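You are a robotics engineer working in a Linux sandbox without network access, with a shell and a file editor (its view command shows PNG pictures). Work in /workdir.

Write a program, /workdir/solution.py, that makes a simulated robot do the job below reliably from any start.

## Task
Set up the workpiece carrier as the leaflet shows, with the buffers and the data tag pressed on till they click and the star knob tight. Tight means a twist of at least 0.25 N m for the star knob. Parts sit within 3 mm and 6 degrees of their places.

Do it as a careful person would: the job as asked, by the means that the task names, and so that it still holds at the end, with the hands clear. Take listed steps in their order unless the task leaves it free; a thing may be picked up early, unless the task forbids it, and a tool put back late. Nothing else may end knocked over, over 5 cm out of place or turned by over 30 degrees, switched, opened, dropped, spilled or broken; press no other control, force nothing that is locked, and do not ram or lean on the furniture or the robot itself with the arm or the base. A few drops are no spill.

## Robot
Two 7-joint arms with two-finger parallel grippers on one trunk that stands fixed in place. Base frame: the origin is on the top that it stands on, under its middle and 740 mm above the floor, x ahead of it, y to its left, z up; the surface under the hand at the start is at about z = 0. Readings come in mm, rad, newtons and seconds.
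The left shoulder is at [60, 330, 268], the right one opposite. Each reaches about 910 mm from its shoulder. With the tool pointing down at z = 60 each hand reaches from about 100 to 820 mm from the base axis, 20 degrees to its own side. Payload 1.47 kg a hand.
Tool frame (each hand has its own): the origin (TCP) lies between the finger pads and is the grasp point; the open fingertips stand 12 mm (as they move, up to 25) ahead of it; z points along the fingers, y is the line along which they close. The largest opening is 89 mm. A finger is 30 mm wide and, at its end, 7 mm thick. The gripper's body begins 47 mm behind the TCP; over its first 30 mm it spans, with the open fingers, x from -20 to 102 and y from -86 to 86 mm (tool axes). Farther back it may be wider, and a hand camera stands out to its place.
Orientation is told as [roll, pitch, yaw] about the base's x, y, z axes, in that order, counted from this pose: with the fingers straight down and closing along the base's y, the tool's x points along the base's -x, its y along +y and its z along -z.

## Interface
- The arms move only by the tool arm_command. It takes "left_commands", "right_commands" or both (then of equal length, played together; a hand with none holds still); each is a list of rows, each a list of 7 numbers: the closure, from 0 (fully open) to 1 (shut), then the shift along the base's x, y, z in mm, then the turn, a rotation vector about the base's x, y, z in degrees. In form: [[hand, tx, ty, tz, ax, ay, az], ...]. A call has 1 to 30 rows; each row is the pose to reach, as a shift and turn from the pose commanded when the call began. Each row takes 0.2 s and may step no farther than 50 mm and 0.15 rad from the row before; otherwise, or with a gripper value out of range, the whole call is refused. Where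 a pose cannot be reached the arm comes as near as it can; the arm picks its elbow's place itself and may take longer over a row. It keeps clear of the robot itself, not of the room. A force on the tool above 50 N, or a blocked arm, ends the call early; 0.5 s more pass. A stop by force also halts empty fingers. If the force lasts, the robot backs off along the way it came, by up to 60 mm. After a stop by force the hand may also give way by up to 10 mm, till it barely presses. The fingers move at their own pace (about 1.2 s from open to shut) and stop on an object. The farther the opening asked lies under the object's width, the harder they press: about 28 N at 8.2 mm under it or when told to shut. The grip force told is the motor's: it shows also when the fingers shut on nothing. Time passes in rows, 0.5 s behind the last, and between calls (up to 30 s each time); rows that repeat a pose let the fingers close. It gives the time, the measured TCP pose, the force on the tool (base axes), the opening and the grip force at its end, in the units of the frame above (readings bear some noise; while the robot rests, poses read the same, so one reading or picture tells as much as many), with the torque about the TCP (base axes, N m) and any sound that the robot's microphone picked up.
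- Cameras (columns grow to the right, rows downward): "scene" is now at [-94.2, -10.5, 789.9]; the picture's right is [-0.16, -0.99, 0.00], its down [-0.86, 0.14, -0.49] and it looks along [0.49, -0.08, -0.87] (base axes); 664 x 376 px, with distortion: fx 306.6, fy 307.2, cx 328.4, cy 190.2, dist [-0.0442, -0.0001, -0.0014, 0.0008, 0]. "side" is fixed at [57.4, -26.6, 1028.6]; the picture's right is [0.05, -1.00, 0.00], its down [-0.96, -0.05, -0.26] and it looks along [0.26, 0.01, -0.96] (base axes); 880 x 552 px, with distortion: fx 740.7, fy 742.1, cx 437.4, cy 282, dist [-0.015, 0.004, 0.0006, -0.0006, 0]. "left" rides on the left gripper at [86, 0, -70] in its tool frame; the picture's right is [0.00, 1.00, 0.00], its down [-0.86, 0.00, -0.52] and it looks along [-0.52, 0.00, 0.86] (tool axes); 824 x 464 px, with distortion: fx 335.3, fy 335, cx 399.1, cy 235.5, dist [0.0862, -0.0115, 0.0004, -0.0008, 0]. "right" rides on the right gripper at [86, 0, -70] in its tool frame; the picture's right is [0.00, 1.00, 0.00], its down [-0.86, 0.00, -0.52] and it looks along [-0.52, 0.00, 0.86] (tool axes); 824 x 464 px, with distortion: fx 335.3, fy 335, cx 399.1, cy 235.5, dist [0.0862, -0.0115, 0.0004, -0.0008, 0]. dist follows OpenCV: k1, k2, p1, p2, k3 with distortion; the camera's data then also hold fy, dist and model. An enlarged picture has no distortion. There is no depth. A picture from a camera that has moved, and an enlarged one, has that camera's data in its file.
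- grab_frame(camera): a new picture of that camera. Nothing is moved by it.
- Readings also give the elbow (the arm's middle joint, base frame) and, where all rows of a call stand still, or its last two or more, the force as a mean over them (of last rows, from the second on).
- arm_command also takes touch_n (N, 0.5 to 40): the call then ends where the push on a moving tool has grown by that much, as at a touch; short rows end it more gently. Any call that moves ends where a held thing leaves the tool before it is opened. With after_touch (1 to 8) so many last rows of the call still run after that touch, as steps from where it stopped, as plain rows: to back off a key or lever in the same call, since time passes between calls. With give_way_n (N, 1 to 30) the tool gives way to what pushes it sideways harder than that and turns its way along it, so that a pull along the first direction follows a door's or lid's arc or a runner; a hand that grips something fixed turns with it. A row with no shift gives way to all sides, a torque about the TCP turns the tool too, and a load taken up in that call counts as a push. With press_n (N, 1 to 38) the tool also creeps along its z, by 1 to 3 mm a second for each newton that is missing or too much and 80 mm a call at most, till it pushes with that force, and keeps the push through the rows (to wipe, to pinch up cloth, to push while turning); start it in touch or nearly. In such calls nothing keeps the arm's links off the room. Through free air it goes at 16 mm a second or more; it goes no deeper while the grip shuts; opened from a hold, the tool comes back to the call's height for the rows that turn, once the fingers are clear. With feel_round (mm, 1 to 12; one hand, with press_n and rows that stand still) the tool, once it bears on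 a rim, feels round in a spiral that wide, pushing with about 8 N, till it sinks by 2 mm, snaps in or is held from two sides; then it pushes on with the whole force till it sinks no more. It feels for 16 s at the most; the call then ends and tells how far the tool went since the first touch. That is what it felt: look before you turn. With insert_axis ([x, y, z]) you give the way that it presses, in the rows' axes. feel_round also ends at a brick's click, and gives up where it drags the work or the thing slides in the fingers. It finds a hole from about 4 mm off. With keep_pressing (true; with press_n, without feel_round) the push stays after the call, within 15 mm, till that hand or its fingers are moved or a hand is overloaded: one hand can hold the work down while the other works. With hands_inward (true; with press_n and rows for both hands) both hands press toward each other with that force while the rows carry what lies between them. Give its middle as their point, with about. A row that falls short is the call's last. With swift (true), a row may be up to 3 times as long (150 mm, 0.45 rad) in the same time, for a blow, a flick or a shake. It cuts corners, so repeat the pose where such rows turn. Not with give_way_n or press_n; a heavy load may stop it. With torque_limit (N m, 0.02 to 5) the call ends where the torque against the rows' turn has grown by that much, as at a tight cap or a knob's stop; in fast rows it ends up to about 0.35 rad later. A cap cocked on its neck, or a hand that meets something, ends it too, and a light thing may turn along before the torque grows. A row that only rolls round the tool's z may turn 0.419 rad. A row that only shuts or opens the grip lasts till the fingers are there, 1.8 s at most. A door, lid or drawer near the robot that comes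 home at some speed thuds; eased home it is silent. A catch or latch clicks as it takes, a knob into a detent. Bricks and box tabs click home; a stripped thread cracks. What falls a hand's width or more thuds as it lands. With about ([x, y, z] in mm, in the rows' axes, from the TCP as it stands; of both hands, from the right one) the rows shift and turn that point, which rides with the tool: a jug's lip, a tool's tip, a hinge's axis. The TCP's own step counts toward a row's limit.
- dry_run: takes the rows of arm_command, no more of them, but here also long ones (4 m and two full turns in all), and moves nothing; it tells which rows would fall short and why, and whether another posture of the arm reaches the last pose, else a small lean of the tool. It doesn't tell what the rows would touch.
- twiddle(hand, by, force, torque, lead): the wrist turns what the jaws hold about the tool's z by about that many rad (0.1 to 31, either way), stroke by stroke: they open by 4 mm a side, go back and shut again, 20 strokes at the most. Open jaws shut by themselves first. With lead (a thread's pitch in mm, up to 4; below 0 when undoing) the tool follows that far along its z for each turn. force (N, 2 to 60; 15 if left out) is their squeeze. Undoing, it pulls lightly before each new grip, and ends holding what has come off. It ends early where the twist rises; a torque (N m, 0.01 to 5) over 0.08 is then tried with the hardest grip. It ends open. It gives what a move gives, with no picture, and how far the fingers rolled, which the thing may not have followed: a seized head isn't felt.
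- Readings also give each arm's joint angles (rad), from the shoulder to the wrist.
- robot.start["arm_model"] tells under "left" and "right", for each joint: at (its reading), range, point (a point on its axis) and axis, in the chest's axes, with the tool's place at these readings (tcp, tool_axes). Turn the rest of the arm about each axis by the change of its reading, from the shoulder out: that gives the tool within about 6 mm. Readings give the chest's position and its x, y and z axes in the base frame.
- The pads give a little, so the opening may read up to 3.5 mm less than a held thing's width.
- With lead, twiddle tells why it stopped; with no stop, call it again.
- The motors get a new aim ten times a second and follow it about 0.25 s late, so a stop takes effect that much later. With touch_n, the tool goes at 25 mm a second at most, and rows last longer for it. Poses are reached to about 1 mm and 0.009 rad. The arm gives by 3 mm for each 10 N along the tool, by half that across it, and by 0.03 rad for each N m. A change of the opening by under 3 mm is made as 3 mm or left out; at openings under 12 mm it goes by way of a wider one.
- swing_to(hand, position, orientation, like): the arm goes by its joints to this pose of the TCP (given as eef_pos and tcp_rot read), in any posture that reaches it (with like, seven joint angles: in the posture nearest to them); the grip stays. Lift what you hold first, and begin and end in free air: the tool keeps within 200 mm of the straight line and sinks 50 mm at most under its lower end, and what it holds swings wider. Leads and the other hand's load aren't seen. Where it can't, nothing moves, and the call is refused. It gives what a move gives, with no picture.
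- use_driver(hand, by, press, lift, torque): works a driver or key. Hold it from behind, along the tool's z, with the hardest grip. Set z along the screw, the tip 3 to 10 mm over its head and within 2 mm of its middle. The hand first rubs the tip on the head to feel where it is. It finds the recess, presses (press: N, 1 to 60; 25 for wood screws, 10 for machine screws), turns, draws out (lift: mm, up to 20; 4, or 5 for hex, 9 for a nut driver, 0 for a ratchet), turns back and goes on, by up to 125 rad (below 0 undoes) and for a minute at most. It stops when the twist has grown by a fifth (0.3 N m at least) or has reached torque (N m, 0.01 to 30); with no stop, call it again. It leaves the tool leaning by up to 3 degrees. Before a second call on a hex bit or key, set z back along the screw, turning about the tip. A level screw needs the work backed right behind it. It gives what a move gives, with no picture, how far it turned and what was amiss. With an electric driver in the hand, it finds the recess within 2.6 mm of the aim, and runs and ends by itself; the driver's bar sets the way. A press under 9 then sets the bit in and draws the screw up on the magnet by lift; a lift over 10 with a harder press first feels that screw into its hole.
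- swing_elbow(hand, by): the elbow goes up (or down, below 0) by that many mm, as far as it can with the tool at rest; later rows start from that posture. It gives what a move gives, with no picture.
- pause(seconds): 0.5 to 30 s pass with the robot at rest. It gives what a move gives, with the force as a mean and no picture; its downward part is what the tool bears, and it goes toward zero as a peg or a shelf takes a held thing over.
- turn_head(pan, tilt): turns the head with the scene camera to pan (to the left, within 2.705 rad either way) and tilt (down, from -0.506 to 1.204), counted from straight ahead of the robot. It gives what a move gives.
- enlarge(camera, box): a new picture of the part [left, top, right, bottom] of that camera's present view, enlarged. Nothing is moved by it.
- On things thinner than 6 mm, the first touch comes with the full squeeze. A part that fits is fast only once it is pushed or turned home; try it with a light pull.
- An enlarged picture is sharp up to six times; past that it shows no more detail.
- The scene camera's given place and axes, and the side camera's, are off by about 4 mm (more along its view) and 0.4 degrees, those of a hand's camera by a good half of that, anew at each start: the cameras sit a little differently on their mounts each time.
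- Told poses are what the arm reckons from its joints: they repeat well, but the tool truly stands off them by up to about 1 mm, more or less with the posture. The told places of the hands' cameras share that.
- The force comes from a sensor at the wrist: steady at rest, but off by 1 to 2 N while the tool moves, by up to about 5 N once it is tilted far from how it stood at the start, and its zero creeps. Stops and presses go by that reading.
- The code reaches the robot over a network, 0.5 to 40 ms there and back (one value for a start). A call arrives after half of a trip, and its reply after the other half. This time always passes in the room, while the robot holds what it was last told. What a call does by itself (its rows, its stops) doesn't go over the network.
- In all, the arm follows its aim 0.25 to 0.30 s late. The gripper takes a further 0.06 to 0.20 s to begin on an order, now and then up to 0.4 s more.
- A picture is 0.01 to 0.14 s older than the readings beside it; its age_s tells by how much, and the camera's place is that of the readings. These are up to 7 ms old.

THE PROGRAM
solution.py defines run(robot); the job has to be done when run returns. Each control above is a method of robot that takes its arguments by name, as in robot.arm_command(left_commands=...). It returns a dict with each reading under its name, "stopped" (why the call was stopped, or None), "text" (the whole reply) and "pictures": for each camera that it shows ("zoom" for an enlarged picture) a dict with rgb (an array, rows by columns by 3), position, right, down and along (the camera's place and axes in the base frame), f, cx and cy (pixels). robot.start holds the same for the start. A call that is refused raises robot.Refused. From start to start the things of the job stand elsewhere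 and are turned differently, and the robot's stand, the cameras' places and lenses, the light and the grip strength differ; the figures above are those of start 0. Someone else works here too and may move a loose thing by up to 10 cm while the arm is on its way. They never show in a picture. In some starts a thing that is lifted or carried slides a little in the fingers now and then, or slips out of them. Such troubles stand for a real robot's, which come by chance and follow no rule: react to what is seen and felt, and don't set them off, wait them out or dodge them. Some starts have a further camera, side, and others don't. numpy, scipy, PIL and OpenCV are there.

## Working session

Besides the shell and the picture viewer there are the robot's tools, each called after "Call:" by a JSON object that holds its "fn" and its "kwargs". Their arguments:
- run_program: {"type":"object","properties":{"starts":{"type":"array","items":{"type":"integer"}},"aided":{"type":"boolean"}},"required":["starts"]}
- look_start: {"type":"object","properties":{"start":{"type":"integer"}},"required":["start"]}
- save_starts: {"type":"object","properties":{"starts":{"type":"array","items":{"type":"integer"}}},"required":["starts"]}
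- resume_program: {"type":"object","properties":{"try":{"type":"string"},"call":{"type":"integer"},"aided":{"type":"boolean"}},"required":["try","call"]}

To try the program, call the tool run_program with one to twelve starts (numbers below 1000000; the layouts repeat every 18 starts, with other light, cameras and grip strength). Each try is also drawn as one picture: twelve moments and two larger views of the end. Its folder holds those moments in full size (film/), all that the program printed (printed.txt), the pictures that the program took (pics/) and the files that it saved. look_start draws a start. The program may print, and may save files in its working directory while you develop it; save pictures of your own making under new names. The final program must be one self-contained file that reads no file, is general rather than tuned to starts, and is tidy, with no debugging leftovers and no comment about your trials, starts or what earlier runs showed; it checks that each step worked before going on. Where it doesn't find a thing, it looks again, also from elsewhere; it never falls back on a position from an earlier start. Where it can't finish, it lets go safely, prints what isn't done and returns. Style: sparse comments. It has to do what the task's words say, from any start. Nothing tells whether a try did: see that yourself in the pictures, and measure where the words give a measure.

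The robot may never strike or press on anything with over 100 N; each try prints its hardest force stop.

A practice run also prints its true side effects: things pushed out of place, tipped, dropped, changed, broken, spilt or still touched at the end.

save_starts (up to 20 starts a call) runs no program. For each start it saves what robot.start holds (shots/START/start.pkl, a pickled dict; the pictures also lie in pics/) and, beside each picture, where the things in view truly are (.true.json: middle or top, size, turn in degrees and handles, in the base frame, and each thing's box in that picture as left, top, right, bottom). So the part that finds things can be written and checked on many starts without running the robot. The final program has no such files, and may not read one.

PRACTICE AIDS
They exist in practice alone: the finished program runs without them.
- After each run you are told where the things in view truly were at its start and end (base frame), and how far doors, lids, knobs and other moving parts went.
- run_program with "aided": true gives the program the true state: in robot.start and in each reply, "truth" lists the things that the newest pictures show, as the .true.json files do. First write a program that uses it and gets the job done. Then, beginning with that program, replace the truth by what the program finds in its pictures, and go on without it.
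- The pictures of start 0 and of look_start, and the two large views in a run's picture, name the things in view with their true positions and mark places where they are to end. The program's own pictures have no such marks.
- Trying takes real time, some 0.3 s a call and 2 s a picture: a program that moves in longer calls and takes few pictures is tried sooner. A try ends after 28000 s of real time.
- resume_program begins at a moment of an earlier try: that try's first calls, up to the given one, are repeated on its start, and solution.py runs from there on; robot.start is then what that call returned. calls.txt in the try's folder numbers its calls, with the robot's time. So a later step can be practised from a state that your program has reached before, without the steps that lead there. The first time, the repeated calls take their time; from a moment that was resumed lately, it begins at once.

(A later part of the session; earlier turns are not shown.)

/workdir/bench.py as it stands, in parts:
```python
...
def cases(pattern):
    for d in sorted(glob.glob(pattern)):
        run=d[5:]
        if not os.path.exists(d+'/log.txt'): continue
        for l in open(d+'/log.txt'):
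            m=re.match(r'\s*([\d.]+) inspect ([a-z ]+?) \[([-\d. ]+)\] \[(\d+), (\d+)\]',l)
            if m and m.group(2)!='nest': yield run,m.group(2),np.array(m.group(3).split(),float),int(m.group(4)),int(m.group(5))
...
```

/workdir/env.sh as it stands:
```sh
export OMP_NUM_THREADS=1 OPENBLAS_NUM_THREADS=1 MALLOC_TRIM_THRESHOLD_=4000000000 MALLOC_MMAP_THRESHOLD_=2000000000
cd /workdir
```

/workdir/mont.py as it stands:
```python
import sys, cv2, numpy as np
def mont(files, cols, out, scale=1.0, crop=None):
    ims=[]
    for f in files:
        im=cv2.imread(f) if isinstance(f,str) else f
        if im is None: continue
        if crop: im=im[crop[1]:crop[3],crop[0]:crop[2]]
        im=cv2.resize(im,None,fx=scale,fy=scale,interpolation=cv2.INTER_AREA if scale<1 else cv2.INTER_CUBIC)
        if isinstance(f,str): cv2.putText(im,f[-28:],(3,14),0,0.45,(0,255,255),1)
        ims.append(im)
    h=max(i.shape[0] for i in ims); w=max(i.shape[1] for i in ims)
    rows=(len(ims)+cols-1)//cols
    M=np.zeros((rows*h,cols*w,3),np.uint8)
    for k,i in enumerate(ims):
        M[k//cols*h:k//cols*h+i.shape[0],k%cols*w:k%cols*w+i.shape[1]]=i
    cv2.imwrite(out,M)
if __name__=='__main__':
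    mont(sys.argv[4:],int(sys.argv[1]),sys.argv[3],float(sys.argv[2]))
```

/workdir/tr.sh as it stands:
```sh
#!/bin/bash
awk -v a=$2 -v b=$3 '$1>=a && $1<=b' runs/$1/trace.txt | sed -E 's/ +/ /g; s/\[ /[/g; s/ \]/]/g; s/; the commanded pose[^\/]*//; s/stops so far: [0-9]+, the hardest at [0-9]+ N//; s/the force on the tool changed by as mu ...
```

```bash
cd /workdir && . ./env.sh && ls runs/021_start85/ | grep -E 'o06[5-9]|o07[0-9]' ; ./tr.sh 021_start85 426 432; ./tr.sh 021_start85 519 546; python3 mont.py 2 1 v/m.png runs/021_start85/o06[789]*.jpg runs/021_start85/o060*.jpg
```

```text
o065_inspect_thinpin.jpg
o066_inspect_thinpin.jpg
o067_pregrasp_thinpin.jpg
o068_aim_thinpin.jpg
o069_seat_thinpin.jpg
 426.1 r 7 {} [439. -591.6 57.2] F [0.1 0. 0.3] gap 22.0 q [-0.7 0.7 -0.4 1.9 1.1 1.5 -2.7] 
 427.1 r 1 {} [451.2 -568.7 39.9] F [0.3 0.2 0.5] gap 22.0 q [-0.7 0.7 -0.3 1.9 1.1 1.5 -2.7] 
 428.9 r 6 {'touch_n': 7} [462.4 -549.9 29.8] F [0.6 0.7 0.6] gap 22.0 q [-0.6 0.7 -0.3 2. 1.1 1.4 -2.7] 
 430.0 r 1 {} [462.4 -549.8 29.7] F [0.6 1. 0.6] gap 12.0 q [-0.6 0.7 -0.3 2. 1.1 1.4 -2.7] 
 431.5 r 7 {'touch_n': 15} [462.7 -549.7 53.3] F [0.4 0.5 -0.1] gap 1.5 q [-0.6 0.6 -0.3 2. 1.1 1.5 -2.7] stopped in row 6 (right hand): the held thing left the tool
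 519.8 r 4 {} [263.6 -62.5 103.] F [0.2 0.8 -0.4] gap 12.0 q [-0.2 0.3 1.1 2.3 -0. 1.2 0.5] 
 521.0 r 1 {} [264.3 -62.5 89.3] F [-0.2 0.6 -0.1] gap 12.0 q [-0.3 0.3 1.1 2.3 -0.1 1.2 0.5] 
 521.7 r 1 {} [264.3 -63.6 89.2] F [-0.2 0.8 -0.3] gap 12.0 q [-0.2 0.3 1.1 2.3 -0.1 1.2 0.5] 
 523.4 r 15 {'touch_n': 6} [265.2 -62.7 85.4] F [0.7 0.3 1.] gap 12.0 q [-0.2 0.3 1.1 2.3 -0.1 1.2 0.5] stopped in row 6 (right hand): TOUCH
 540.5 r 8 {'press_n': 12, 'insert_axis': [0, 0, -1], 'feel_round': 3} [269. -61.8 77.] F [0.4 2. 4.9] gap 12.0 q [-0.2 0.4 1. 2.2 -0.1 1.2 0.5] the right tool went since the first touch: [3.4, 1.3, -8.5]
 542.7 r 8 {'touch_n': 6} [268.3 -63.1 64.4] F [-0.8 0.1 2.7] gap 11.6 q [-0.2 0.4 1. 2.3 -0.1 1.2 0.5] 
 543.6 r 1 {} [269. -63. 63.3] F [0.6 0.6 0.3] gap 18.1 q [-0.2 0.4 1. 2.3 -0.1 1.2 0.5] 
 544.8 r 3 {} [295. -51.5 110.9] F [0.3 0.8 0.3] gap 18.1 q [-0.2 0.4 1. 2.1 -0.1 1.3 0.5] 
```

View /workdir/v/m.png

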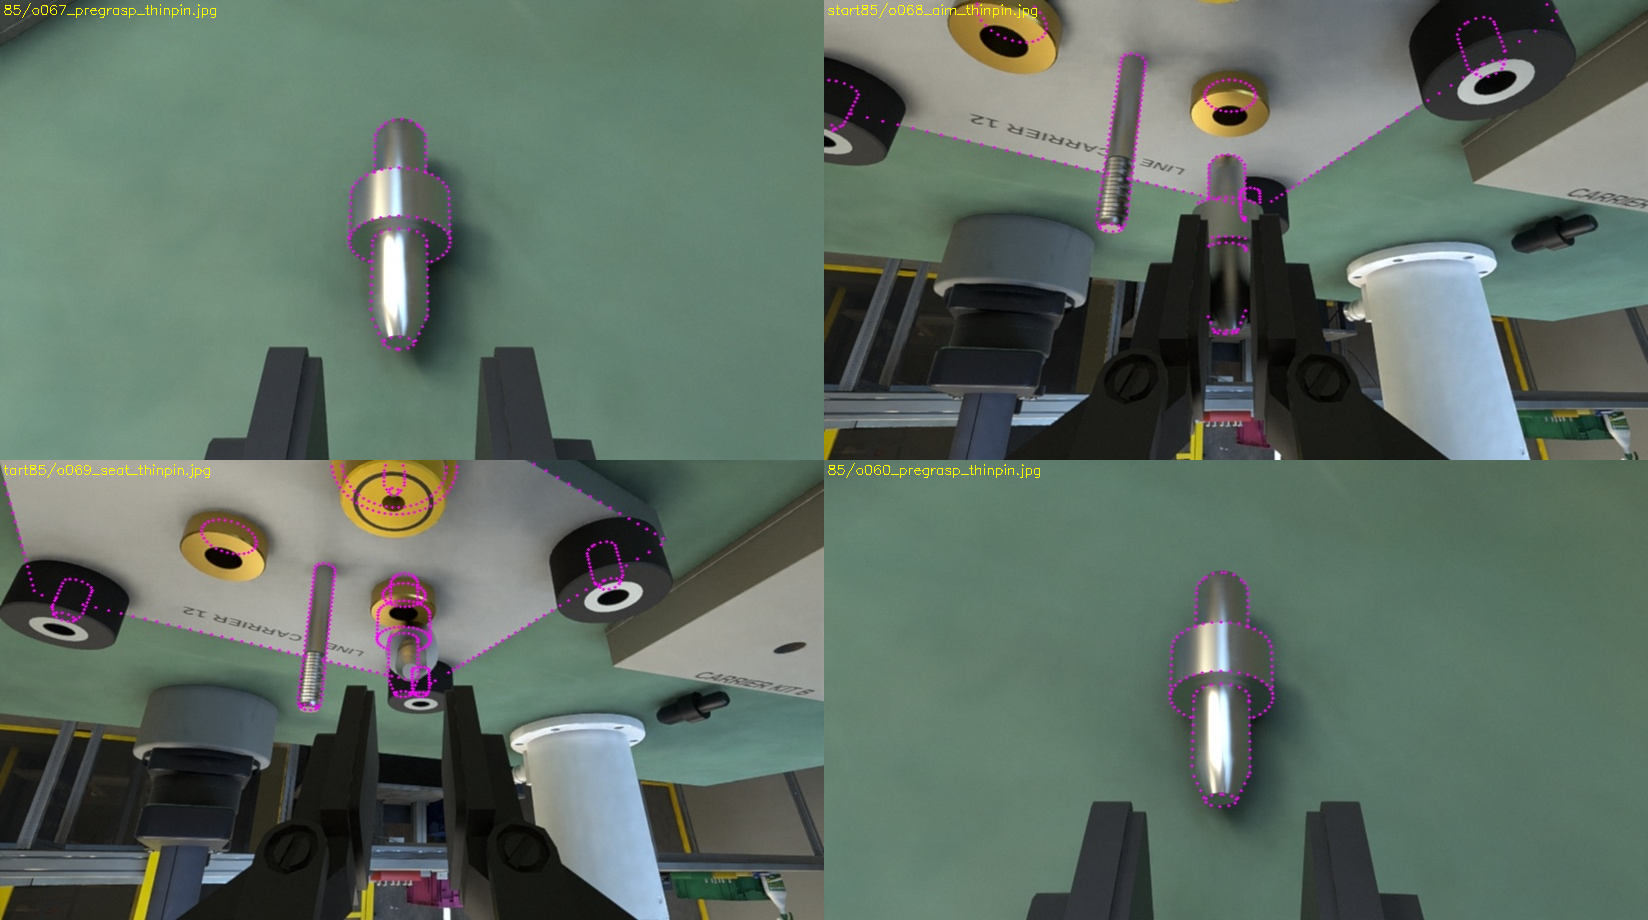

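```bash
cd /workdir && for d in runs/01[2-9]_* runs/02*; do [ -f $d/log.txt ] && grep -H -B3 -A3 ' feel ' $d/log.txt | sed -E 's/ +/ /g; s/runs\///; s/\/log.txt//' | cut -c1-170; done
```

```text
012_start36- 127.4 in hand 0.88 [0.88 0.82 0.82 0.82 0.47 0.82 0.26] [ 0.67 -0.8 -0.35] 0.7
012_start36- 127.4 carrier 12 0.76 496 [ 0.87 -0.8 0.52] 0.03
012_start36- 130.8 lower [ 0.48 0.46 11.05] True
012_start36: 148.5 feel [3.18 0.16 1.05] None
012_start36- 149.9 lower [3.08 0.06 1.15] True
012_start36- 151.9 carrier 13 0.8 570 [ 2.07 -0.52 0.6 ] 0.26
012_start36- 151.9 seat buffer 0.86 [0.2 0.12 1.64] 0.1
--
012_start36- 182.8 in hand 0.86 [0.86 0.8 0.8 0.8 0.4 0.8 0.29] [-1.99 -0.31 2.33] 0.4
012_start36- 182.8 carrier 19 0.76 250 [-0.63 1.37 -0.03] 0.0
012_start36- 186.3 lower [-0.16 0.74 10.79] True
012_start36: 189.2 feel [-0.76 1.04 0.29] stopped in row 8 (left hand): it sank and bears again, or is held from two sides; the commanded pose is now the measured one
012_start36- 190.2 lower [-0.56 0.84 0.19] False
012_start36- 193.4 carrier 20 0.84 391 [ 0.12 -0.2 0.1 ] -0.06
012_start36- 193.4 seat buffer 0.88 [0. 0.18 0.68] 0.2
--
012_start36- 335.8 in hand 0.9 [0.9 0.83 0.83 0.39 0.16 0.46 0.11] [-2.19 0.09 -0.08] 0.4
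012_start36- 335.8 carrier 40 0.69 164 [-0.66 -1.61 0.83] -0.5
012_start36- 340.2 lower [-0.75 -0.32 11.3 ] True
012_start36: 343.4 feel [-1.75 -0.32 -0.6 ] stopped in row 8 (left hand): it sank and bears again, or is held from two sides; the commanded pose is now the measured one
012_start36- 344.1 lower [-1.75 -0.32 -0.6 ] False
012_start36- 346.8 carrier 41 0.87 176 [-0.39 0.2 0.88] 0.3
012_start36- 346.8 seat buffer 0.89 [-0.21 0.17 -0.01] 0.1
012_start39- 126.7 in hand 0.92 [0.92 0.85 0.85 0.85 0.5 0.85 0.35] [-0.99 0.2 1.19] 0.5
012_start39- 126.7 carrier 12 0.81 441 [-0.48 0.15 0.59] -0.06
012_start39- 130.8 lower [-0.25 0.04 11.1 ] True
012_start39: 148.5 feel [0.35 0.94 0.3 ] None
012_start39- 149.4 lower [0.45 0.84 0.1 ] False
012_start39- 152.2 carrier 13 0.87 438 [ 0.29 -0.63 1.04] 0.3
012_start39- 152.2 seat buffer 0.92 [-0.19 0.04 1.54] 0.1
--
012_start39- 181.7 in hand 0.91 [0.91 0.85 0.85 0.85 0.49 0.85 0.21] [-1.47 -0.09 1.48] 0.2
012_start39- 181.7 carrier 19 0.84 293 [-0.96 -0.36 0.53] 0.0
012_start39- 185.7 lower [-0.06 -0.26 11.64] True
012_start39: 188.7 feel [-1.16 -0.66 0.64] stopped in row 8 (left hand): it sank and bears again, or is held from two sides; the commanded pose is now the measured one
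012_start39- 189.7 lower [-0.86 -0.76 0.34] False
012_start39- 192.7 carrier 20 0.87 404 [0.18 0.07 0.5 ] -0.05
012_start39- 192.7 seat buffer 0.92 [-0.08 -0.08 1.34] 0.2
--
012_start39- 222.6 in hand 0.9 [0.9 0.83 0.83 0.83 0.33 0.83 0.2 ] [-1.38 -0.02 0.96] 0.3
012_start39- 222.6 carrier 26 0.8 334 [0.25 0.17 0.77] -0.09
012_start39- 226.3 lower [ 0.24 -0.13 12.82] True
012_start39: 229.3 feel [-0.76 -0.13 0.12] stopped in row 8 (left hand): it sank and bears again, or is held from two sides; the commanded pose is now the measured one
012_start39- 230.6 lower [-0.66 -0.33 0.12] True
012_start39- 232.7 carrier 27 0.9 356 [0.06 0.23 0.59] 0.16
012_start39- 232.7 seat buffer 0.93 [ 0.03 -0.02 1.2 ] 0.0
--
012_start39- 273.7 in hand 0.91 [0.91 0.84 0.84 0.84 0.49 0.84 0.46] [-0.69 0.08 0.71] 0.1
012_start39- 273.7 carrier 33 0.8 318 [-0.68 -0.31 1.08] 0.05
012_start39- 277.7 lower [ 0.1 0.46 11.15] True
012_start39: 280.5 feel [-0.7 0.66 0.65] stopped in row 8 (left hand): it sank and bears again, or is held from two sides; the commanded pose is now the measured one
012_start39- 281.4 lower [-0.5 0.46 0.35] False
012_start39- 284.3 carrier 34 0.84 362 [0.38 0.14 0.99] -0.01
012_start39- 284.3 seat buffer 0.93 [-0.37 -0.13 1.19] 0.1
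--
012_start39- 437.1 in hand 0.81 [0.81 0.74 0.36 0.74 0.74 0.74 0.2 ] [ 0.73 0.17 -0.18] 0.1
012_start39- 437.1 carrier 55 0.8 230 [-0.98 0.48 0.41] -0.11
012_start39- 441.1 lower [ 0.01 -0.07 12.12] True
012_start39: 456.2 feel [-7.99 -6.07 -2.68] None
012_start39- 456.9 lower [-7.99 -6.07 -2.68] False
012_start39- 459.4 carrier 56 0.83 229 [-6.41 -6.21 0.84] -1.34
012_start39- 459.4 seat bush 0.79 [-0.22 -0.07 -0.23] 0.1
012_start45- 239.6 in hand 0.92 [0.92 0.85 0.85 0.85 0.5 0.85 0.15] [ 0.08 0.21 -0.21] 0.1
012_start45- 239.6 carrier 26 0.86 564 [-0.01 0.11 0.55] 0.06
012_start45- 243.9 lower [-0.19 -0.13 11.8 ] True
012_start45: 261.7 feel [ 1.91 -0.53 1. ] None
012_start45- 262.6 lower [ 2.61 -0.63 0.9 ] False
012_start45- 265.5 carrier 27 0.89 528 [ 2.28 -1.14 0.75] 0.21
012_start45- 265.5 seat buffer 0.93 [0.11 0.05 1.68] 0.1
--
012_start45- 763.3 in hand 0.77 [0.74 0.68 0.76 0.71 0.77 0.76 0.22] [-1.99 -0.73 0.96] 2.3
012_start45- 763.3 carrier 91 0.81 201 [0.23 0.1 0.68] -0.02
012_start45- 768.0 lower [-0.18 -0.17 11.01] True
012_start45: 778.2 feel [-1.08 0.33 6.01] stopped in row 8 (left hand): it sank and bears again, or is held from two sides; the commanded pose is now the measured one
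012_start45- 779.4 lower [-1.08 0.33 6.01] True
012_start45- 849.3 twiddle [264.6 -37.6 105.5] None
012_start45- 915.0 twiddle [264.6 -37.9 102.9] None
012_start47- 131.0 in hand 0.92 [0.92 0.85 0.85 0.85 0.48 0.85 0.12] [-1.06 0.24 1. ] 0.2
012_start47- 131.0 carrier 12 0.84 602 [0.59 0.47 0.71] -0.1
012_start47- 134.3 lower [ 0.2 0.37 11.46] True
012_start47: 152.1 feel [ 2.6 -0.13 0.96] None
012_start47- 153.4 lower [ 2.7 -0.03 1.06] True
012_start47- 155.8 carrier 13 0.83 718 [2.23 0.51 0.7 ] 0.09
012_start47- 155.8 seat buffer 0.94 [ 0.24 -0.01 1.43] 0.1
012_start49- 126.9 in hand 0.91 [0.91 0.85 0.85 0.85 0.49 0.85 0.49] [-0.51 0.65 1.38] 0.2
012_start49- 126.9 carrier 12 0.78 165 [-0.06 0.16 0.01] -0.04
012_start49- 130.9 lower [-0.27 -0.2 11.46] True
012_start49: 148.7 feel [1.63 1. 0.66] None
012_start49- 149.8 lower [1.63 0.9 0.86] True
012_start49- 151.9 carrier 13 0.84 226 [0.87 0.6 0.24] -0.42
012_start49- 151.9 seat buffer 0.92 [0.28 0.15 1.71] 0.1
--
012_start49- 218.7 in hand 0.92 [0.92 0.85 0.85 0.85 0.49 0.85 0.47] [-0.83 0.16 0.74] 0.2
012_start49- 218.7 carrier 26 0.84 332 [-0.4 -0.02 0.75] -0.01
012_start49- 223.0 lower [ 0.59 0.02 10.96] True
012_start49: 225.6 feel [0.19 0.52 0.56] stopped in row 8 (left hand): it sank and bears again, or is held from two sides; the commanded pose is now the measured one
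012_start49- 226.5 lower [0.29 0.32 0.56] False
012_start49- 229.3 carrier 27 0.92 419 [-0.09 0.21 0.41] -0.05
012_start49- 229.3 seat buffer 0.94 [0.22 0.03 0.54] 0.2
--
012_start49- 345.2 in hand 0.9 [0.9 0.83 0.83 0.83 0.49 0.83 0.38] [-1.11 0.39 1.36] 0.2
012_start49- 345.2 carrier 40 0.81 284 [-0.16 0.27 0.71] -0.05
012_start49- 350.1 lower [ 0.3 -0.42 10.88] True
012_start49: 352.9 feel [-0.5 0.88 0.28] stopped in row 8 (left hand): it sank and bears again, or is held from two sides; the commanded pose is now the measured one
012_start49- 354.2 lower [-0.2 0.48 0.38] True
012_start49- 356.9 carrier 41 0.9 425 [-0.12 -0.15 0.52] -0.02
012_start49- 356.9 seat buffer 0.93 [0.11 0.01 0.9 ] 0.1
012_start58- 166.0 in hand 0.93 [0.93 0.86 0.86 0.86 0.46 0.86 0.44] [-0.42 0.4 0.29] 0.4
012_start58- 166.0 carrier 19 0.85 220 [ 0.1 -0.29 0.88] -0.04
012_start58- 169.3 lower [ 0.08 -0.03 10.83] True
012_start58: 187.5 feel [1.38 1.77 0.33] None
012_start58- 188.4 lower [1.38 1.67 0.23] False
012_start58- 191.0 carrier 20 0.88 316 [1.31 1.79 0.87] -0.22
012_start58- 191.0 seat buffer 0.93 [-0.1 0.17 0.63] 0.1
--
012_start58- 264.8 in hand 0.9 [0.9 0.83 0.83 0.4 0.16 0.83 0.14] [-2.29 -0.18 1.01] 0.6
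012_start58- 264.8 carrier 33 0.82 352 [0.66 0.28 0.46] -0.0
012_start58- 269.0 lower [-0.39 -0.35 11.33] True
012_start58: 271.9 feel [-0.49 -0.35 0.73] stopped in row 8 (left hand): it sank and bears again, or is held from two sides; the commanded pose is now the measured one
012_start58- 273.1 lower [-0.49 -0.55 0.83] True
012_start58- 275.8 carrier 34 0.9 363 [-0.12 -0.59 0.33] -0.07
012_start58- 275.8 seat buffer 0.94 [ 0.19 -0.34 1.27] 0.0
012_start64- 127.1 in hand 0.89 [0.89 0.82 0.82 0.82 0.5 0.82 0.2 ] [-0.84 -0.01 0.97] 0.1
012_start64- 127.1 carrier 12 0.72 280 [-0.31 0.07 0.54] 0.1
012_start64- 130.9 lower [ 0.1 0.32 10.91] True
012_start64: 148.6 feel [ 1.5 -1.88 0.91] None
012_start64- 149.8 lower [ 1.6 -1.88 1.01] True
012_start64- 152.2 carrier 13 0.83 310 [ 1.8 -2.17 0.43] 0.01
012_start64- 152.2 seat buffer 0.91 [-0.09 -0.03 1.22] 0.1
--
012_start64- 188.7 in hand 0.92 [0.92 0.85 0.85 0.85 0.5 0.85 0.5 ] [-0.42 -0.13 0.96] 0.4
012_start64- 188.7 carrier 19 0.85 524 [-0.71 0.39 0.59] -0.06
012_start64- 192.8 lower [ 0.39 -0.39 11.65] True
012_start64: 195.2 feel [ 0.09 0.01 -0.55] stopped in row 8 (left hand): it sank and bears again, or is held from two sides; the commanded pose is now the measured one
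012_start64- 195.9 lower [ 0.09 -0.09 -0.55] False
012_start64- 198.0 carrier 20 0.88 505 [-0.07 -0.04 0.86] 0.04
012_start64- 198.0 seat buffer 0.92 [-0.2 0.04 0.08] 0.2
012_start68- 179.8 in hand 0.85 [0.85 0.78 0.78 0.78 0.45 0.78 0.15] [-1.41 0.15 0.99] 0.3
012_start68- 179.8 carrier 19 0.85 415 [-0.09 0.03 0.56] -0.06
012_start68- 184.4 lower [-0. 0.52 11.13] True
012_start68: 202.6 feel [ 1. -2.08 0.63] None
012_start68- 203.8 lower [ 0.9 -2.38 0.83] True
012_start68- 206.3 carrier 20 0.87 585 [ 0.76 -1.78 0.46] -0.83
012_start68- 206.3 seat buffer 0.91 [-0.11 -0.02 1.23] 0.1
017_start37- 145.6 in hand 0.9 [0.9 0.83 0.83 0.83 0.47 0.83 0.24] [-1.04 0.21 0.01] 0.1
017_start37- 145.6 carrier 19 0.7 117 [0.17 0.02 0.02] 0.13
017_start37- 149.3 lower [ 0. -0.19 12.2 ] True
017_start37: 152.2 feel [-0.7 0.21 1.7 ] stopped in row 8 (left hand): it sank and bears again, or is held from two sides; the commanded pose is now the measured one
017_start37- 153.6 lower [-0.6 0.01 1.6 ] True
017_start37- 155.7 carrier 20 0.86 110 [-0.18 -0.35 -0.44] -0.11
017_start37- 155.7 seat buffer 0.89 [ 0.01 -0.15 1.71] 0.0
--
017_start37- 184.8 in hand 0.87 [0.87 0.81 0.8 0.8 0.8 0.8 0.21] [-0.75 0.54 0.33] 0.2
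017_start37- 184.8 carrier 26 0.74 216 [0.59 0.38 0.48] 0.02
017_start37- 188.2 lower [-0.5 -0.32 10.82] True
017_start37: 206.6 feel [ 0.1 -0.32 0.22] None
017_start37- 207.5 lower [ 0.1 -0.42 0.12] False
017_start37- 210.5 carrier 27 0.81 346 [ 0.36 -0.87 0.3 ] 0.12
017_start37- 210.5 seat buffer 0.9 [-0.14 -0.16 1.17] 0.0
017_start38- 270.7 in hand 0.91 [0.91 0.84 0.67 0.84 0.4 0.84 0.42] [-0.41 0.19 0.87] 0.2
017_start38- 270.7 carrier 40 0.85 500 [0.36 0.57 0.79] 0.06
017_start38- 275.3 lower [ 0.54 -0.52 7.36] True
017_start38: 292.9 feel [-2.46 0.78 0.86] None
017_start38- 294.1 lower [-2.06 0.68 1.06] True
017_start38- 296.4 carrier 41 0.87 466 [-0.72 -0.3 1.05] 0.99
017_start38- 296.4 seat tag 0.85 [-0.09 0.3 1.57] 0.2
017_start41- 201.6 in hand 0.88 [0.88 0.81 0.81 0.81 0.29 0.35 0.25] [-0.38 0.2 0.32] 0.4
017_start41- 201.6 carrier 26 0.69 154 [0.19 0.32 0.56] 0.13
017_start41- 204.7 lower [-0.1 0.01 11.77] True
017_start41: 222.7 feel [ 1. -2.59 1.27] None
017_start41- 223.7 lower [ 1. -2.69 1.37] True
017_start41- 225.9 carrier 27 0.88 239 [ 1.19 -3.56 1.08] -0.3
017_start41- 225.9 seat buffer 0.88 [-0.21 -0.09 1.28] 0.2
--
017_start41- 284.4 in hand 0.87 [0.87 0.81 0.49 0.81 0.27 0.81 0.27] [-0.92 0.35 1. ] 0.3
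017_start41- 284.4 carrier 33 0.73 274 [-0.05 0.98 0.94] -0.13
017_start41- 288.7 lower [ 0.44 0.29 11.15] True
017_start41: 291.5 feel [0.04 1.29 0.45] stopped in row 8 (left hand): it sank and bears again, or is held from two sides; the commanded pose is now the measured one
017_start41- 292.4 lower [0.34 0.59 0.45] False
017_start41- 295.0 carrier 34 0.81 486 [0.02 0.05 0.69] -0.0
017_start41- 295.0 seat buffer 0.88 [ 0.09 -0.01 0.96] 0.0
017_start42- 108.8 in hand 0.85 [0.85 0.78 0.78 0.78 0.78 0.78 0.16] [-0.99 0.47 1.19] 0.2
017_start42- 108.8 carrier 12 0.79 287 [-0.28 -0.26 0.35] -0.01
017_start42- 112.0 lower [-0.17 0.62 10.96] True
017_start42: 114.5 feel [-0.47 0.72 0.36] stopped in row 8 (left hand): it sank and bears again, or is held from two sides; the commanded pose is now the measured one
017_start42- 115.8 lower [-0.27 0.72 0.36] True
017_start42- 118.1 carrier 13 0.87 392 [0.12 0.26 0.34] -0.02
017_start42- 118.1 seat buffer 0.83 [0.01 0.13 0.81] 0.0
--
017_start42- 145.9 in hand 0.84 [0.84 0.77 0.77 0.77 0.42 0.76 0.19] [-1.36 0.12 1.79] 0.3
017_start42- 145.9 carrier 19 0.64 143 [ 0.42 0.6 -0.11] 0.06
017_start42- 149.8 lower [-0.41 0.34 11.28] True
017_start42: 153.1 feel [-0.91 0.74 0.58] stopped in row 8 (left hand): it sank and bears again, or is held from two sides; the commanded pose is now the measured one
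017_start42- 154.1 lower [-0.61 0.34 0.48] False
017_start42- 156.8 carrier 20 0.81 173 [ 0.1 -0.48 0.18] -0.05
017_start42- 156.8 seat buffer 0.84 [-0.19 -0.01 1.06] 0.0
--
017_start42- 184.9 in hand 0.84 [0.84 0.77 0.77 0.77 0.77 0.77 0.4 ] [-1.2 0.39 1.27] 0.1
017_start42- 184.9 carrier 26 0.8 575 [-0.48 -0.2 0.46] 0.02
017_start42- 188.8 lower [ 0.75 -0.25 12.36] True
017_start42: 192.0 feel [-0.15 1.05 0.26] stopped in row 8 (left hand): it sank and bears again, or is held from two sides; the commanded pose is now the measured one
017_start42- 193.0 lower [-0.15 0.75 0.16] False
017_start42- 195.5 carrier 27 0.82 578 [0.25 0.38 0.53] -0.04
017_start42- 195.5 seat buffer 0.85 [0.05 0.05 0.35] 0.1
017_start43- 183.8 in hand 0.89 [0.89 0.82 0.82 0.82 0.82 0.82 0.16] [-0.91 0.16 0.95] 0.3
017_start43- 183.8 carrier 26 0.85 447 [-0.27 0.1 0.35] 0.03
017_start43- 186.8 lower [-0.13 -0.16 11.53] True
017_start43: 189.3 feel [-0.03 -0.46 5.33] stopped in row 8 (left hand): it sank and bears again, or is held from two sides; the commanded pose is now the measured one
017_start43- 190.5 lower [-0.03 -0.36 5.23] True
017_start43- 192.8 carrier 27 0.9 583 [ 0.31 -0.27 0.4 ] -0.03
017_start43- 192.8 seat buffer 0.57 [-0.11 0.03 5.23] 0.0
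--
017_start43- 615.4 in hand 0.75 [0.74 0.7 0.75 0.7 0.75 0.75 0.23] [-1.35 -0.12 0.84] 2.2
017_start43- 615.4 carrier 86 0.81 270 [-0.22 -0.1 0.47] -0.03
017_start43- 619.0 lower [-0.44 -0.4 10.91] True
017_start43: 627.8 feel [-1.44 9.2 6.51] None
017_start43- 628.9 lower [-1.44 9.1 6.51] True
017_start43- 697.7 twiddle [269.7 -34.8 107.9] None
017_start43- 764.5 twiddle [269.7 -35.1 104.1] None
017_start48- 172.3 in hand 0.87 [0.87 0.8 0.8 0.8 0.8 0.8 0.21] [-1.35 0.18 1.62] 0.4
017_start48- 172.3 carrier 16 0.76 236 [0.5 0.82 0.23] -0.02
017_start48- 177.0 lower [-0.05 0.12 11.39] True
017_start48: 180.0 feel [-0.45 0.72 0.49] stopped in row 8 (left hand): it sank and bears again, or is held from two sides; the commanded pose is now the measured one
017_start48- 181.0 lower [-0.15 0.32 0.49] False
017_start48- 184.1 carrier 17 0.82 314 [ 0.11 -0.22 0.38] -0.08
017_start48- 184.1 seat buffer 0.83 [0.16 0.13 0.7 ] 0.0
--
017_start48- 249.2 in hand 0.85 [0.85 0.78 0.78 0.78 0.44 0.78 0.2 ] [-0.81 0.26 1.35] 0.5
017_start48- 249.2 carrier 30 0.61 141 [ 0.12 -0.1 0.15] 0.02
017_start48- 253.2 lower [ 0.02 0.6 11.47] True
017_start48: 256.0 feel [-0.48 0.7 0.57] stopped in row 8 (left hand): it sank and bears again, or is held from two sides; the commanded pose is now the measured one
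017_start48- 257.4 lower [-0.68 0.7 0.57] True
017_start48- 260.1 carrier 31 0.88 166 [ 0.41 -0.13 0.15] 0.01
< truncated lines 234-438 >
...lower [-0.13 0.64 -0.7 ] False
021_start63- 132.6 carrier 13 0.86 96 [-0.46 0.22 -0.98] -0.09
021_start63- 132.6 seat buffer 0.86 [-0.07 0.13 0.41] 0.0
--
021_start63- 150.8 in hand 0.87 [0.87 0.8 0.8 0.8 0.8 0.8 0.42] [-0.58 -0.11 0.99] 0.2
021_start63- 150.8 carrier 17 0.76 368 [ 0.18 0.08 -0.08] 0.14
021_start63- 154.7 lower [ 0.53 -0.5 12.25] True
021_start63: 158.7 feel [-0.17 0.7 0.15] stopped in row 8 (left hand): it sank and bears again, or is held from two sides; the commanded pose is now the measured one
021_start63- 160.1 lower [-0.17 0.6 0.15] True
021_start63- 162.7 carrier 18 0.84 469 [-0.69 -0.51 -0.14] 0.06
021_start63- 162.7 seat buffer 0.85 [-0.1 0.08 0.86] 0.0
--
021_start63- 190.9 in hand 0.85 [0.85 0.77 0.77 0.78 0.77 0.77 0.22] [-0.67 0.11 0.95] 0.2
021_start63- 190.9 carrier 24 0.83 417 [-0.47 -0.05 0.3 ] -0.03
021_start63- 194.9 lower [-0.62 0.09 9.77] True
021_start63: 212.7 feel [ 1.08 0.89 -0.43] None
021_start63- 213.4 lower [ 1.58 0.99 -0.53] False
021_start63- 216.8 carrier 25 0.86 410 [ 0.76 -0.13 0.24] 0.88
021_start63- 216.8 seat buffer 0.85 [-0.04 0.13 0.69] 0.1
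--
021_start63- 331.6 in hand 0.83 [0.83 0.76 0.76 0.76 0.46 0.76 0.26] [-0.15 1.01 0.23] 0.4
021_start63- 331.6 carrier 45 0.8 440 [ 2.05 -0.61 0.44] -0.16
021_start63- 335.4 lower [-0.01 0.32 12.19] True
021_start63: 353.1 feel [-1.71 -2.38 -2.31] None
021_start63- 353.9 lower [-1.71 -2.48 -2.31] False
021_start63- 356.6 carrier 46 0.8 457 [-1.05 -2.37 1.35] -0.36
021_start63- 356.6 seat bush 0.83 [-0.23 0.1 -0.38] 0.1
021_start65- 199.1 in hand 0.89 [0.89 0.83 0.83 0.83 0.83 0.83 0.41] [0.01 0.25 1.21] 0.3
021_start65- 199.1 carrier 26 0.84 256 [-0.1 -0.11 0.64] -0.04
021_start65- 203.2 lower [-0.2 -0.02 10.94] True
021_start65: 205.5 feel [-0.2 0.08 0.54] stopped in row 8 (left hand): it sank and bears again, or is held from two sides; the commanded pose is now the measured one
021_start65- 206.5 lower [ 0. -0.32 0.34] False
021_start65- 209.6 carrier 27 0.9 346 [0.11 0.02 0.8 ] 0.15
021_start65- 209.6 seat buffer 0.88 [-0.03 -0.47 0.56] 0.2
--
021_start65- 411.3 in hand 0.85 [0.85 0.78 0.39 0.78 0.78 0.78 0.25] [ 2.14 -1.01 -0.33] 0.2
021_start65- 411.3 carrier 53 0.79 368 [ 0.61 0.69 -0.13] -0.01
021_start65- 415.1 lower [-0.11 0.75 12.81] True
021_start65: 418.0 feel [-1.01 1.05 -1.59] stopped in row 8 (right hand): it sank and bears again, or is held from two sides; the commanded pose is now the measured one
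021_start65- 418.8 lower [-1.01 1.15 -1.59] False
021_start65- 421.5 carrier 54 0.83 436 [-0.04 -0.12 0.24] 0.02
021_start65- 421.5 seat bush 0.85 [-0.11 0.04 -0.55] 0.1
--
021_start65- 475.6 in hand 0.84 [0.84 0.77 0.28 0.77 0.77 0.77 0.29] [ 2.11 -0.33 -0.18] 0.1
021_start65- 475.6 carrier 61 0.8 225 [-0.4 -0.59 0.2 ] 0.01
021_start65- 479.1 lower [ 0.35 0.27 13.12] True
021_start65: 481.7 feel [ 1.05 0.17 -1.68] stopped in row 8 (right hand): it sank and bears again, or is held from two sides; the commanded pose is now the measured one
021_start65- 482.4 lower [ 1.15 0.37 -1.68] False
021_start65- 485.1 carrier 62 0.82 287 [0.37 0.23 0.2 ] 0.02
021_start65- 485.1 seat bush 0.87 [-0.03 0.14 0.41] 0.1
--
021_start65- 736.0 in hand 0.77 [0.77 0.77 0.76 0.71 0.76 0.76 0.44] [ 2.28 -0.06 -0.89] 0.4
021_start65- 736.0 carrier 92 0.73 204 [-1.84 -0.26 0.33] 0.12
021_start65- 740.6 lower [ 0.08 0.71 10.37] True
021_start65: 757.8 feel [-2.12 -5.19 6.37] None
021_start65- 758.8 lower [-2.12 -5.19 6.37] True
021_start65- 818.7 twiddle [220.8 -44.2 105.1] None
021_start65- 886.1 twiddle [221.2 -43.8 102.1] None
021_start70- 124.8 in hand 0.9 [0.9 0.83 0.83 0.83 0.47 0.83 0.22] [-0.26 -0. 0.81] 0.7
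021_start70- 124.8 carrier 12 0.8 460 [-0.21 0.61 0.68] -0.03
021_start70- 128.5 lower [ 0.23 0.07 11.67] True
021_start70: 131.3 feel [-0.57 0.37 0.67] stopped in row 8 (left hand): it sank and bears again, or is held from two sides; the commanded pose is now the measured one
021_start70- 132.2 lower [-0.47 0.17 0.57] False
021_start70- 135.1 carrier 13 0.86 482 [ 0.19 -0.1 0.69] -0.05
021_start70- 135.1 seat buffer 0.89 [-0.34 0.01 1.36] 0.1
--
021_start70- 160.9 in hand 0.91 [0.91 0.84 0.84 0.84 0.84 0.84 0.43] [-0.06 -0.2 0.78] 0.3
021_start70- 160.9 carrier 19 0.85 548 [ 0.48 -0.2 0.97] 0.11
021_start70- 164.8 lower [-0.13 0.37 11.2 ] True
021_start70: 182.6 feel [1.87 1.67 0.7 ] None
021_start70- 183.7 lower [1.97 1.57 0.8 ] True
021_start70- 186.7 carrier 20 0.88 554 [1.38 1.31 0.53] -0.1
021_start70- 186.7 seat buffer 0.89 [0.2 0.21 1.18] 0.1
--
021_start70- 222.2 in hand 0.9 [0.9 0.83 0.83 0.83 0.19 0.31 0.18] [-1.94 -0.27 0.4 ] 0.3
021_start70- 222.2 carrier 26 0.79 328 [-0.3 0.27 0.41] -0.18
021_start70- 226.1 lower [-0.27 0.24 11.48] True
021_start70: 243.8 feel [1.03 2.24 0.68] None
021_start70- 244.9 lower [1.13 2.24 0.98] True
021_start70- 247.5 carrier 27 0.89 349 [0.16 1.55 0.41] -0.25
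021_start70- 247.5 seat buffer 0.89 [0.32 0.43 1.44] 0.0
021_start72- 121.4 in hand 0.87 [0.87 0.8 0.8 0.8 0.44 0.8 0.17] [-1.07 -0.28 0.56] 0.1
021_start72- 121.4 carrier 12 0.78 490 [ 0.4 -0.38 1.27] 0.01
021_start72- 125.5 lower [-0.18 -0.17 10.96] True
021_start72: 127.8 feel [ 0.02 -0.07 0.66] stopped in row 8 (left hand): it sank and bears again, or is held from two sides; the commanded pose is now the measured one
021_start72- 128.8 lower [ 0.12 -0.27 0.46] False
021_start72- 131.5 carrier 13 0.8 570 [ 0.16 -0.39 1.28] -0.01
021_start72- 131.5 seat buffer 0.87 [0.1 0.12 0.99] 0.1
021_start76- 122.3 in hand 0.86 [0.86 0.79 0.79 0.78 0.79 0.79 0.44] [-0.18 0.36 1.22] 0.2
021_start76- 122.3 carrier 12 0.86 482 [0.32 0.15 0.56] -0.01
021_start76- 126.4 lower [-0.01 -0.19 10.86] True
021_start76: 129.5 feel [-0.41 -0.19 0.66] stopped in row 8 (left hand): it sank and bears again, or is held from two sides; the commanded pose is now the measured one
021_start76- 130.5 lower [-0.41 -0.29 0.16] False
021_start76- 134.0 carrier 13 0.91 548 [-0.19 -0.05 0.56] 0.01
021_start76- 134.0 seat buffer 0.9 [-0.28 -0.22 1.4 ] 0.1
--
021_start76- 162.2 in hand 0.9 [0.9 0.83 0.83 0.83 0.42 0.83 0.23] [-1.03 0.78 0.55] 0.2
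021_start76- 162.2 carrier 19 0.85 241 [-0.19 -0.2 0.47] -0.04
021_start76- 166.1 lower [ 0.08 -0.63 11.55] True
021_start76: 169.0 feel [-0.02 -0.03 0.65] stopped in row 8 (left hand): it sank and bears again, or is held from two sides; the commanded pose is now the measured one
021_start76- 169.9 lower [ 0.08 -0.13 0.15] False
021_start76- 172.9 carrier 20 0.89 334 [ 0.14 -0.33 0.93] -0.06
021_start76- 172.9 seat buffer 0.89 [-0.22 0.22 1.35] 0.1
--
021_start76- 199.3 in hand 0.85 [0.85 0.78 0.78 0.78 0.46 0.78 0.24] [-0.85 0.24 1.13] 0.2
021_start76- 199.3 carrier 26 0.84 392 [-0.35 -0.65 0.39] -0.27
021_start76- 203.8 lower [-0.03 0.13 12.18] True
021_start76: 207.5 feel [-1.43 0.73 -0.82] stopped in row 8 (left hand): it sank and bears again, or is held from two sides; the commanded pose is now the measured one
021_start76- 208.3 lower [-1.43 0.73 -0.82] False
021_start76- 210.4 carrier 27 0.9 410 [0.07 0.29 0.47] 0.31
021_start76- 210.4 seat buffer 0.89 [0.01 0.21 0.15] 0.1
021_start80- 111.5 in hand 0.88 [0.88 0.81 0.81 0.81 0.7 0.81 0.18] [-1.16 -0.3 0.16] 0.1
021_start80- 111.5 carrier 12 0.82 382 [-0.76 -0.18 0.91] 0.07
021_start80- 115.8 lower [-0.14 0.28 10.78] True
021_start80: 119.2 feel [-0.34 0.88 -1.22] stopped in row 8 (left hand): it sank and bears again, or is held from two sides; the commanded pose is now the measured one
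021_start80- 120.0 lower [-0.34 0.88 -1.22] False
021_start80- 122.1 carrier 13 0.86 522 [0.42 0.27 0.63] 0.03
021_start80- 122.1 seat buffer 0.88 [-0.17 0.07 0.14] 0.2
--
021_start80- 139.8 in hand 0.9 [0.9 0.83 0.83 0.83 0.83 0.83 0.4 ] [-0.27 -0.42 0.33] 0.2
021_start80- 139.8 carrier 17 0.84 508 [-1.63 -0.48 0.37] -0.06
021_start80- 144.0 lower [-0.22 0.17 11.5 ] True
021_start80: 161.8 feel [-0.42 0.57 1.3 ] None
021_start80- 162.8 lower [-0.12 0.67 1.2 ] False
021_start80- 165.6 carrier 18 0.85 680 [1.31 0.39 0.5 ] -0.19
021_start80- 165.6 seat buffer 0.89 [-0.04 0.18 1.64] 0.1
--
021_start80- 195.1 in hand 0.85 [0.85 0.78 0.78 0.78 0.38 0.78 0.16] [-1.05 -0.85 0.88] 0.3
021_start80- 195.1 carrier 24 0.9 431 [ 0.08 -0.74 0.62] 0.0
021_start80- 199.4 lower [-0.46 -0.33 10.55] True
021_start80: 201.8 feel [-1.06 -0.13 -0.05] stopped in row 8 (left hand): it sank and bears again, or is held from two sides; the commanded pose is now the measured one
021_start80- 202.6 lower [-0.66 -0.43 -0.15] False
021_start80- 205.2 carrier 25 0.93 528 [-0.12 -0.08 0.51] -0.02
021_start80- 205.2 seat buffer 0.91 [ 0.07 -0.17 0.34] 0.1
--
021_start80- 237.8 in hand 0.84 [0.84 0.77 0.77 0.77 0.77 0.77 0.41] [-0.14 -0.66 0.81] 0.2
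021_start80- 237.8 carrier 31 0.87 392 [0.54 0.78 0.92] -0.05
021_start80- 241.9 lower [-0.07 -0.75 10.52] True
021_start80: 244.9 feel [-0.87 -0.55 -0.28] stopped in row 8 (left hand): it sank and bears again, or is held from two sides; the commanded pose is now the measured one
021_start80- 245.7 lower [-0.47 -0.85 -0.28] False
021_start80- 247.9 carrier 32 0.92 448 [ 0.12 -0.09 1.03] 0.01
021_start80- 247.9 seat buffer 0.89 [ 0.17 -0.27 0.44] 0.1
--
021_start80- 325.3 in hand 0.85 [0.85 0.78 0.78 0.78 0.33 0.41 0.26] [-1.52 1.04 0.98] 0.3
021_start80- 325.3 carrier 45 0.79 409 [ 2.35 -0.14 0.87] -0.13
021_start80- 329.4 lower [ 0.12 0.22 11.88] True
021_start80: 347.1 feel [-1.38 2.92 -0.92] None
021_start80- 347.9 lower [-1.18 2.82 -1.02] False
021_start80- 350.6 carrier 46 0.84 436 [-0.71 3.35 0.69] 0.15
021_start80- 350.6 seat bush 0.86 [-0.24 -0.27 -0. ] 0.0
--
021_start80- 471.9 in hand 0.84 [0.84 0.77 0.77 0.26 0.23 0.77 0.3 ] [-0.71 0.7 -0.39] 0.3
021_start80- 471.9 carrier 56 0.79 226 [ 0.39 -0.08 0.71] 0.03
021_start80- 475.2 lower [-0.32 0.36 12.73] True
021_start80: 493.2 feel [-4.02 0.66 -0.37] None
021_start80- 494.0 lower [-4.12 0.66 -0.37] False
021_start80- 496.6 carrier 57 0.82 266 [-2.66 0.48 0.92] 0.19
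021_start80- 496.6 seat bush 0.84 [-0.16 -0.12 -0.71] 0.2
--
021_start80- 555.8 in hand 0.56 [0.56 0.56 0.56 0.39 0.3 0.48 0.21] [-0.48 -1.04 -2.36] 0.1
021_start80- 555.8 carrier 66 0.87 363 [0.03 0.41 0.84] -0.12
021_start80- 559.4 lower [-0.42 -0.35 18.87] True
021_start80: 569.0 feel [-2.32 -2.05 -1.63] stopped in row 8 (right hand): it sank and bears again, or is held from two sides; the commanded pose is now the measured one
021_start80- 569.8 lower [-2.42 -1.95 -1.63] False
021_start80- 571.9 carrier 67 0.82 289 [0.12 0.05 0.96] 0.02
021_start80- 571.9 seat thick pin 0.8 [ 0.08 -0.53 -0.46] 0.1
021_start82- 114.7 in hand 0.86 [0.86 0.79 0.79 0.79 0.41 0.79 0.23] [-0.47 0.32 0.94] 0.4
021_start82- 114.7 carrier 12 0.73 243 [ 0.24 -0.16 0.69] 0.06
021_start82- 118.4 lower [-0.17 0.28 11.66] True
021_start82: 136.4 feel [ 1.13 -0.32 0.66] None
021_start82- 137.7 lower [ 1.03 -0.72 0.86] True
021_start82- 140.3 carrier 13 0.83 309 [ 0.9 -1.26 0.69] -0.08
021_start82- 140.3 seat buffer 0.85 [-0.06 0.01 1.31] 0.1
--
021_start82- 475.7 in hand 0.86 [0.86 0.79 0.79 0.79 0.77 0.79 0.27] [ 0.96 0.39 -0.93] 0.1
021_start82- 475.7 carrier 58 0.79 187 [-0.14 -0.25 0.16] -0.04
021_start82- 480.2 lower [-0.26 -0.09 12.47] True
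021_start82: 498.0 feel [-3.26 0.01 -1.03] None
021_start82- 498.7 lower [-3.06 0.01 -1.13] False
021_start82- 501.4 carrier 59 0.84 287 [-3.27 0.4 0.15] -0.69
021_start82- 501.4 seat bush 0.87 [ 0.06 -0.01 0.67] 0.1
021_start85- 118.3 in hand 0.9 [0.9 0.83 0.83 0.83 0.83 0.83 0.18] [-0.4 -0.45 0.72] 0.6
021_start85- 118.3 carrier 12 0.7 135 [-0.19 0.21 0.05] -0.03
021_start85- 121.4 lower [ 0.04 -0.1 12.02] True
021_start85: 123.8 feel [ 0.44 -0.2 1.52] stopped in row 8 (left hand): it sank and bears again, or is held from two sides; the commanded pose is now the measured one
021_start85- 124.9 lower [ 0.44 -0.2 1.52] True
021_start85- 127.0 carrier 13 0.85 201 [-0.15 0.3 -0.36] -0.08
021_start85- 127.0 seat buffer 0.88 [-0.11 -0.2 1.48] 0.0
--
021_start85- 191.8 in hand 0.88 [0.88 0.8 0.8 0.8 0.8 0.8 0.42] [0.02 0.23 0.33] 0.4
021_start85- 191.8 carrier 26 0.86 324 [-0.55 -0.28 0.69] -0.05
021_start85- 195.9 lower [-0.49 0.01 10.62] True
021_start85: 198.3 feel [-0.29 0.21 0.22] stopped in row 8 (left hand): it sank and bears again, or is held from two sides; the commanded pose is now the measured one
021_start85- 199.3 lower [-0.29 0.11 0.12] False
021_start85- 202.4 carrier 27 0.91 297 [-0.05 0.49 0.41] 0.04
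021_start85- 202.4 seat buffer 0.88 [-0.03 -0.11 0.5 ] 0.0
--
021_start85- 519.8 in hand 0.6 [0.6 0.54 0.33 0.3 0.14 0.48 0.14] [-0.1 -0.34 0.18] 0.2
021_start85- 519.8 carrier 68 0.82 235 [ 0.56 -1.59 0.48] -0.13
021_start85- 523.4 lower [ 0.73 0.77 18.22] True
021_start85: 540.5 feel [4.53 1.67 9.82] None
021_start85- 542.7 lower [ 3.83 0.37 -2.78] False
021_start85- 544.8 carrier 69 0.84 295 [0.5 0.38 0.54] 0.05
021_start85- 544.8 seat thin pin 0.22 [ 0.02 -0.05 0.16] 0.1
021_start86- 130.5 in hand 0.88 [0.88 0.81 0.62 0.32 0.43 0.81 0.29] [-1.4 0.19 2.01] 0.6
021_start86- 130.5 carrier 12 0.75 421 [-0.48 0.36 0.1 ] -0.01
021_start86- 134.5 lower [ 0.06 -0.44 12.14] True
021_start86: 137.4 feel [ 0.66 -0.84 4.44] stopped in row 8 (left hand): it sank and bears again, or is held from two sides; the commanded pose is now the measured one
021_start86- 138.7 lower [ 0.56 -0.74 4.34] True
021_start86- 140.8 carrier 13 0.72 879 [0.24 0.31 0.58] -0.08
021_start86- 140.8 seat buffer 0.44 [0.03 0.05 2.91] 0.2
--
021_start86- 307.3 in hand 0.86 [0.86 0.79 0.79 0.79 0.44 0.79 0.28] [-0.77 -0.02 1.71] 0.4
021_start86- 307.3 carrier 35 0.79 313 [-0.54 -0.44 0.38] -0.28
021_start86- 310.5 lower [-0.22 -0.01 11.88] True
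021_start86: 313.7 feel [-1.32 0.59 -1.02] stopped in row 8 (left hand): it sank and bears again, or is held from two sides; the commanded pose is now the measured one
021_start86- 314.5 lower [-1.32 0.59 -1.02] False
021_start86- 317.0 carrier 36 0.89 349 [-0.08 -0.14 0.19] 0.17
021_start86- 317.0 seat buffer 0.89 [-0.04 0.18 0.24] 0.1
--
021_start86- 392.3 in hand 0.91 [0.91 0.84 0.84 0.84 0.45 0.84 0.39] [-0.63 -0.37 0.47] 0.5
021_start86- 392.3 carrier 47 0.86 392 [0.07 0.74 0.62] 0.01
021_start86- 396.3 lower [ 0.23 -0.46 5.87] True
021_start86: 413.7 feel [ 0.13 -0.46 -0.13] None
021_start86- 414.5 lower [ 0.23 -0.46 -0.13] False
021_start86- 418.0 carrier 48 0.89 373 [ 0.15 -0.59 0.82] 0.04
021_start86- 418.0 seat tag 0.87 [0.08 0.01 1.6 ] 0.0
--
021_start86- 646.6 in hand 0.86 [0.86 0.79 0.36 0.79 0.79 0.78 0.24] [ 1.51 -0.24 -1.27] 0.3
021_start86- 646.6 carrier 71 0.84 344 [ 0.54 -0.06 0.49] 0.07
021_start86- 650.3 lower [ 0.11 0.34 12.93] True
021_start86: 653.4 feel [-0.69 -0.26 -0.57] stopped in row 8 (right hand): it sank and bears again, or is held from two sides; the commanded pose is now the measured one
021_start86- 654.2 lower [-0.69 -0.26 -0.57] False
021_start86- 656.7 carrier 72 0.85 381 [0.12 0.32 0.83] -0.04
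021_start86- 656.7 seat bush 0.83 [-0.22 -0.07 0.12] 0.2
```

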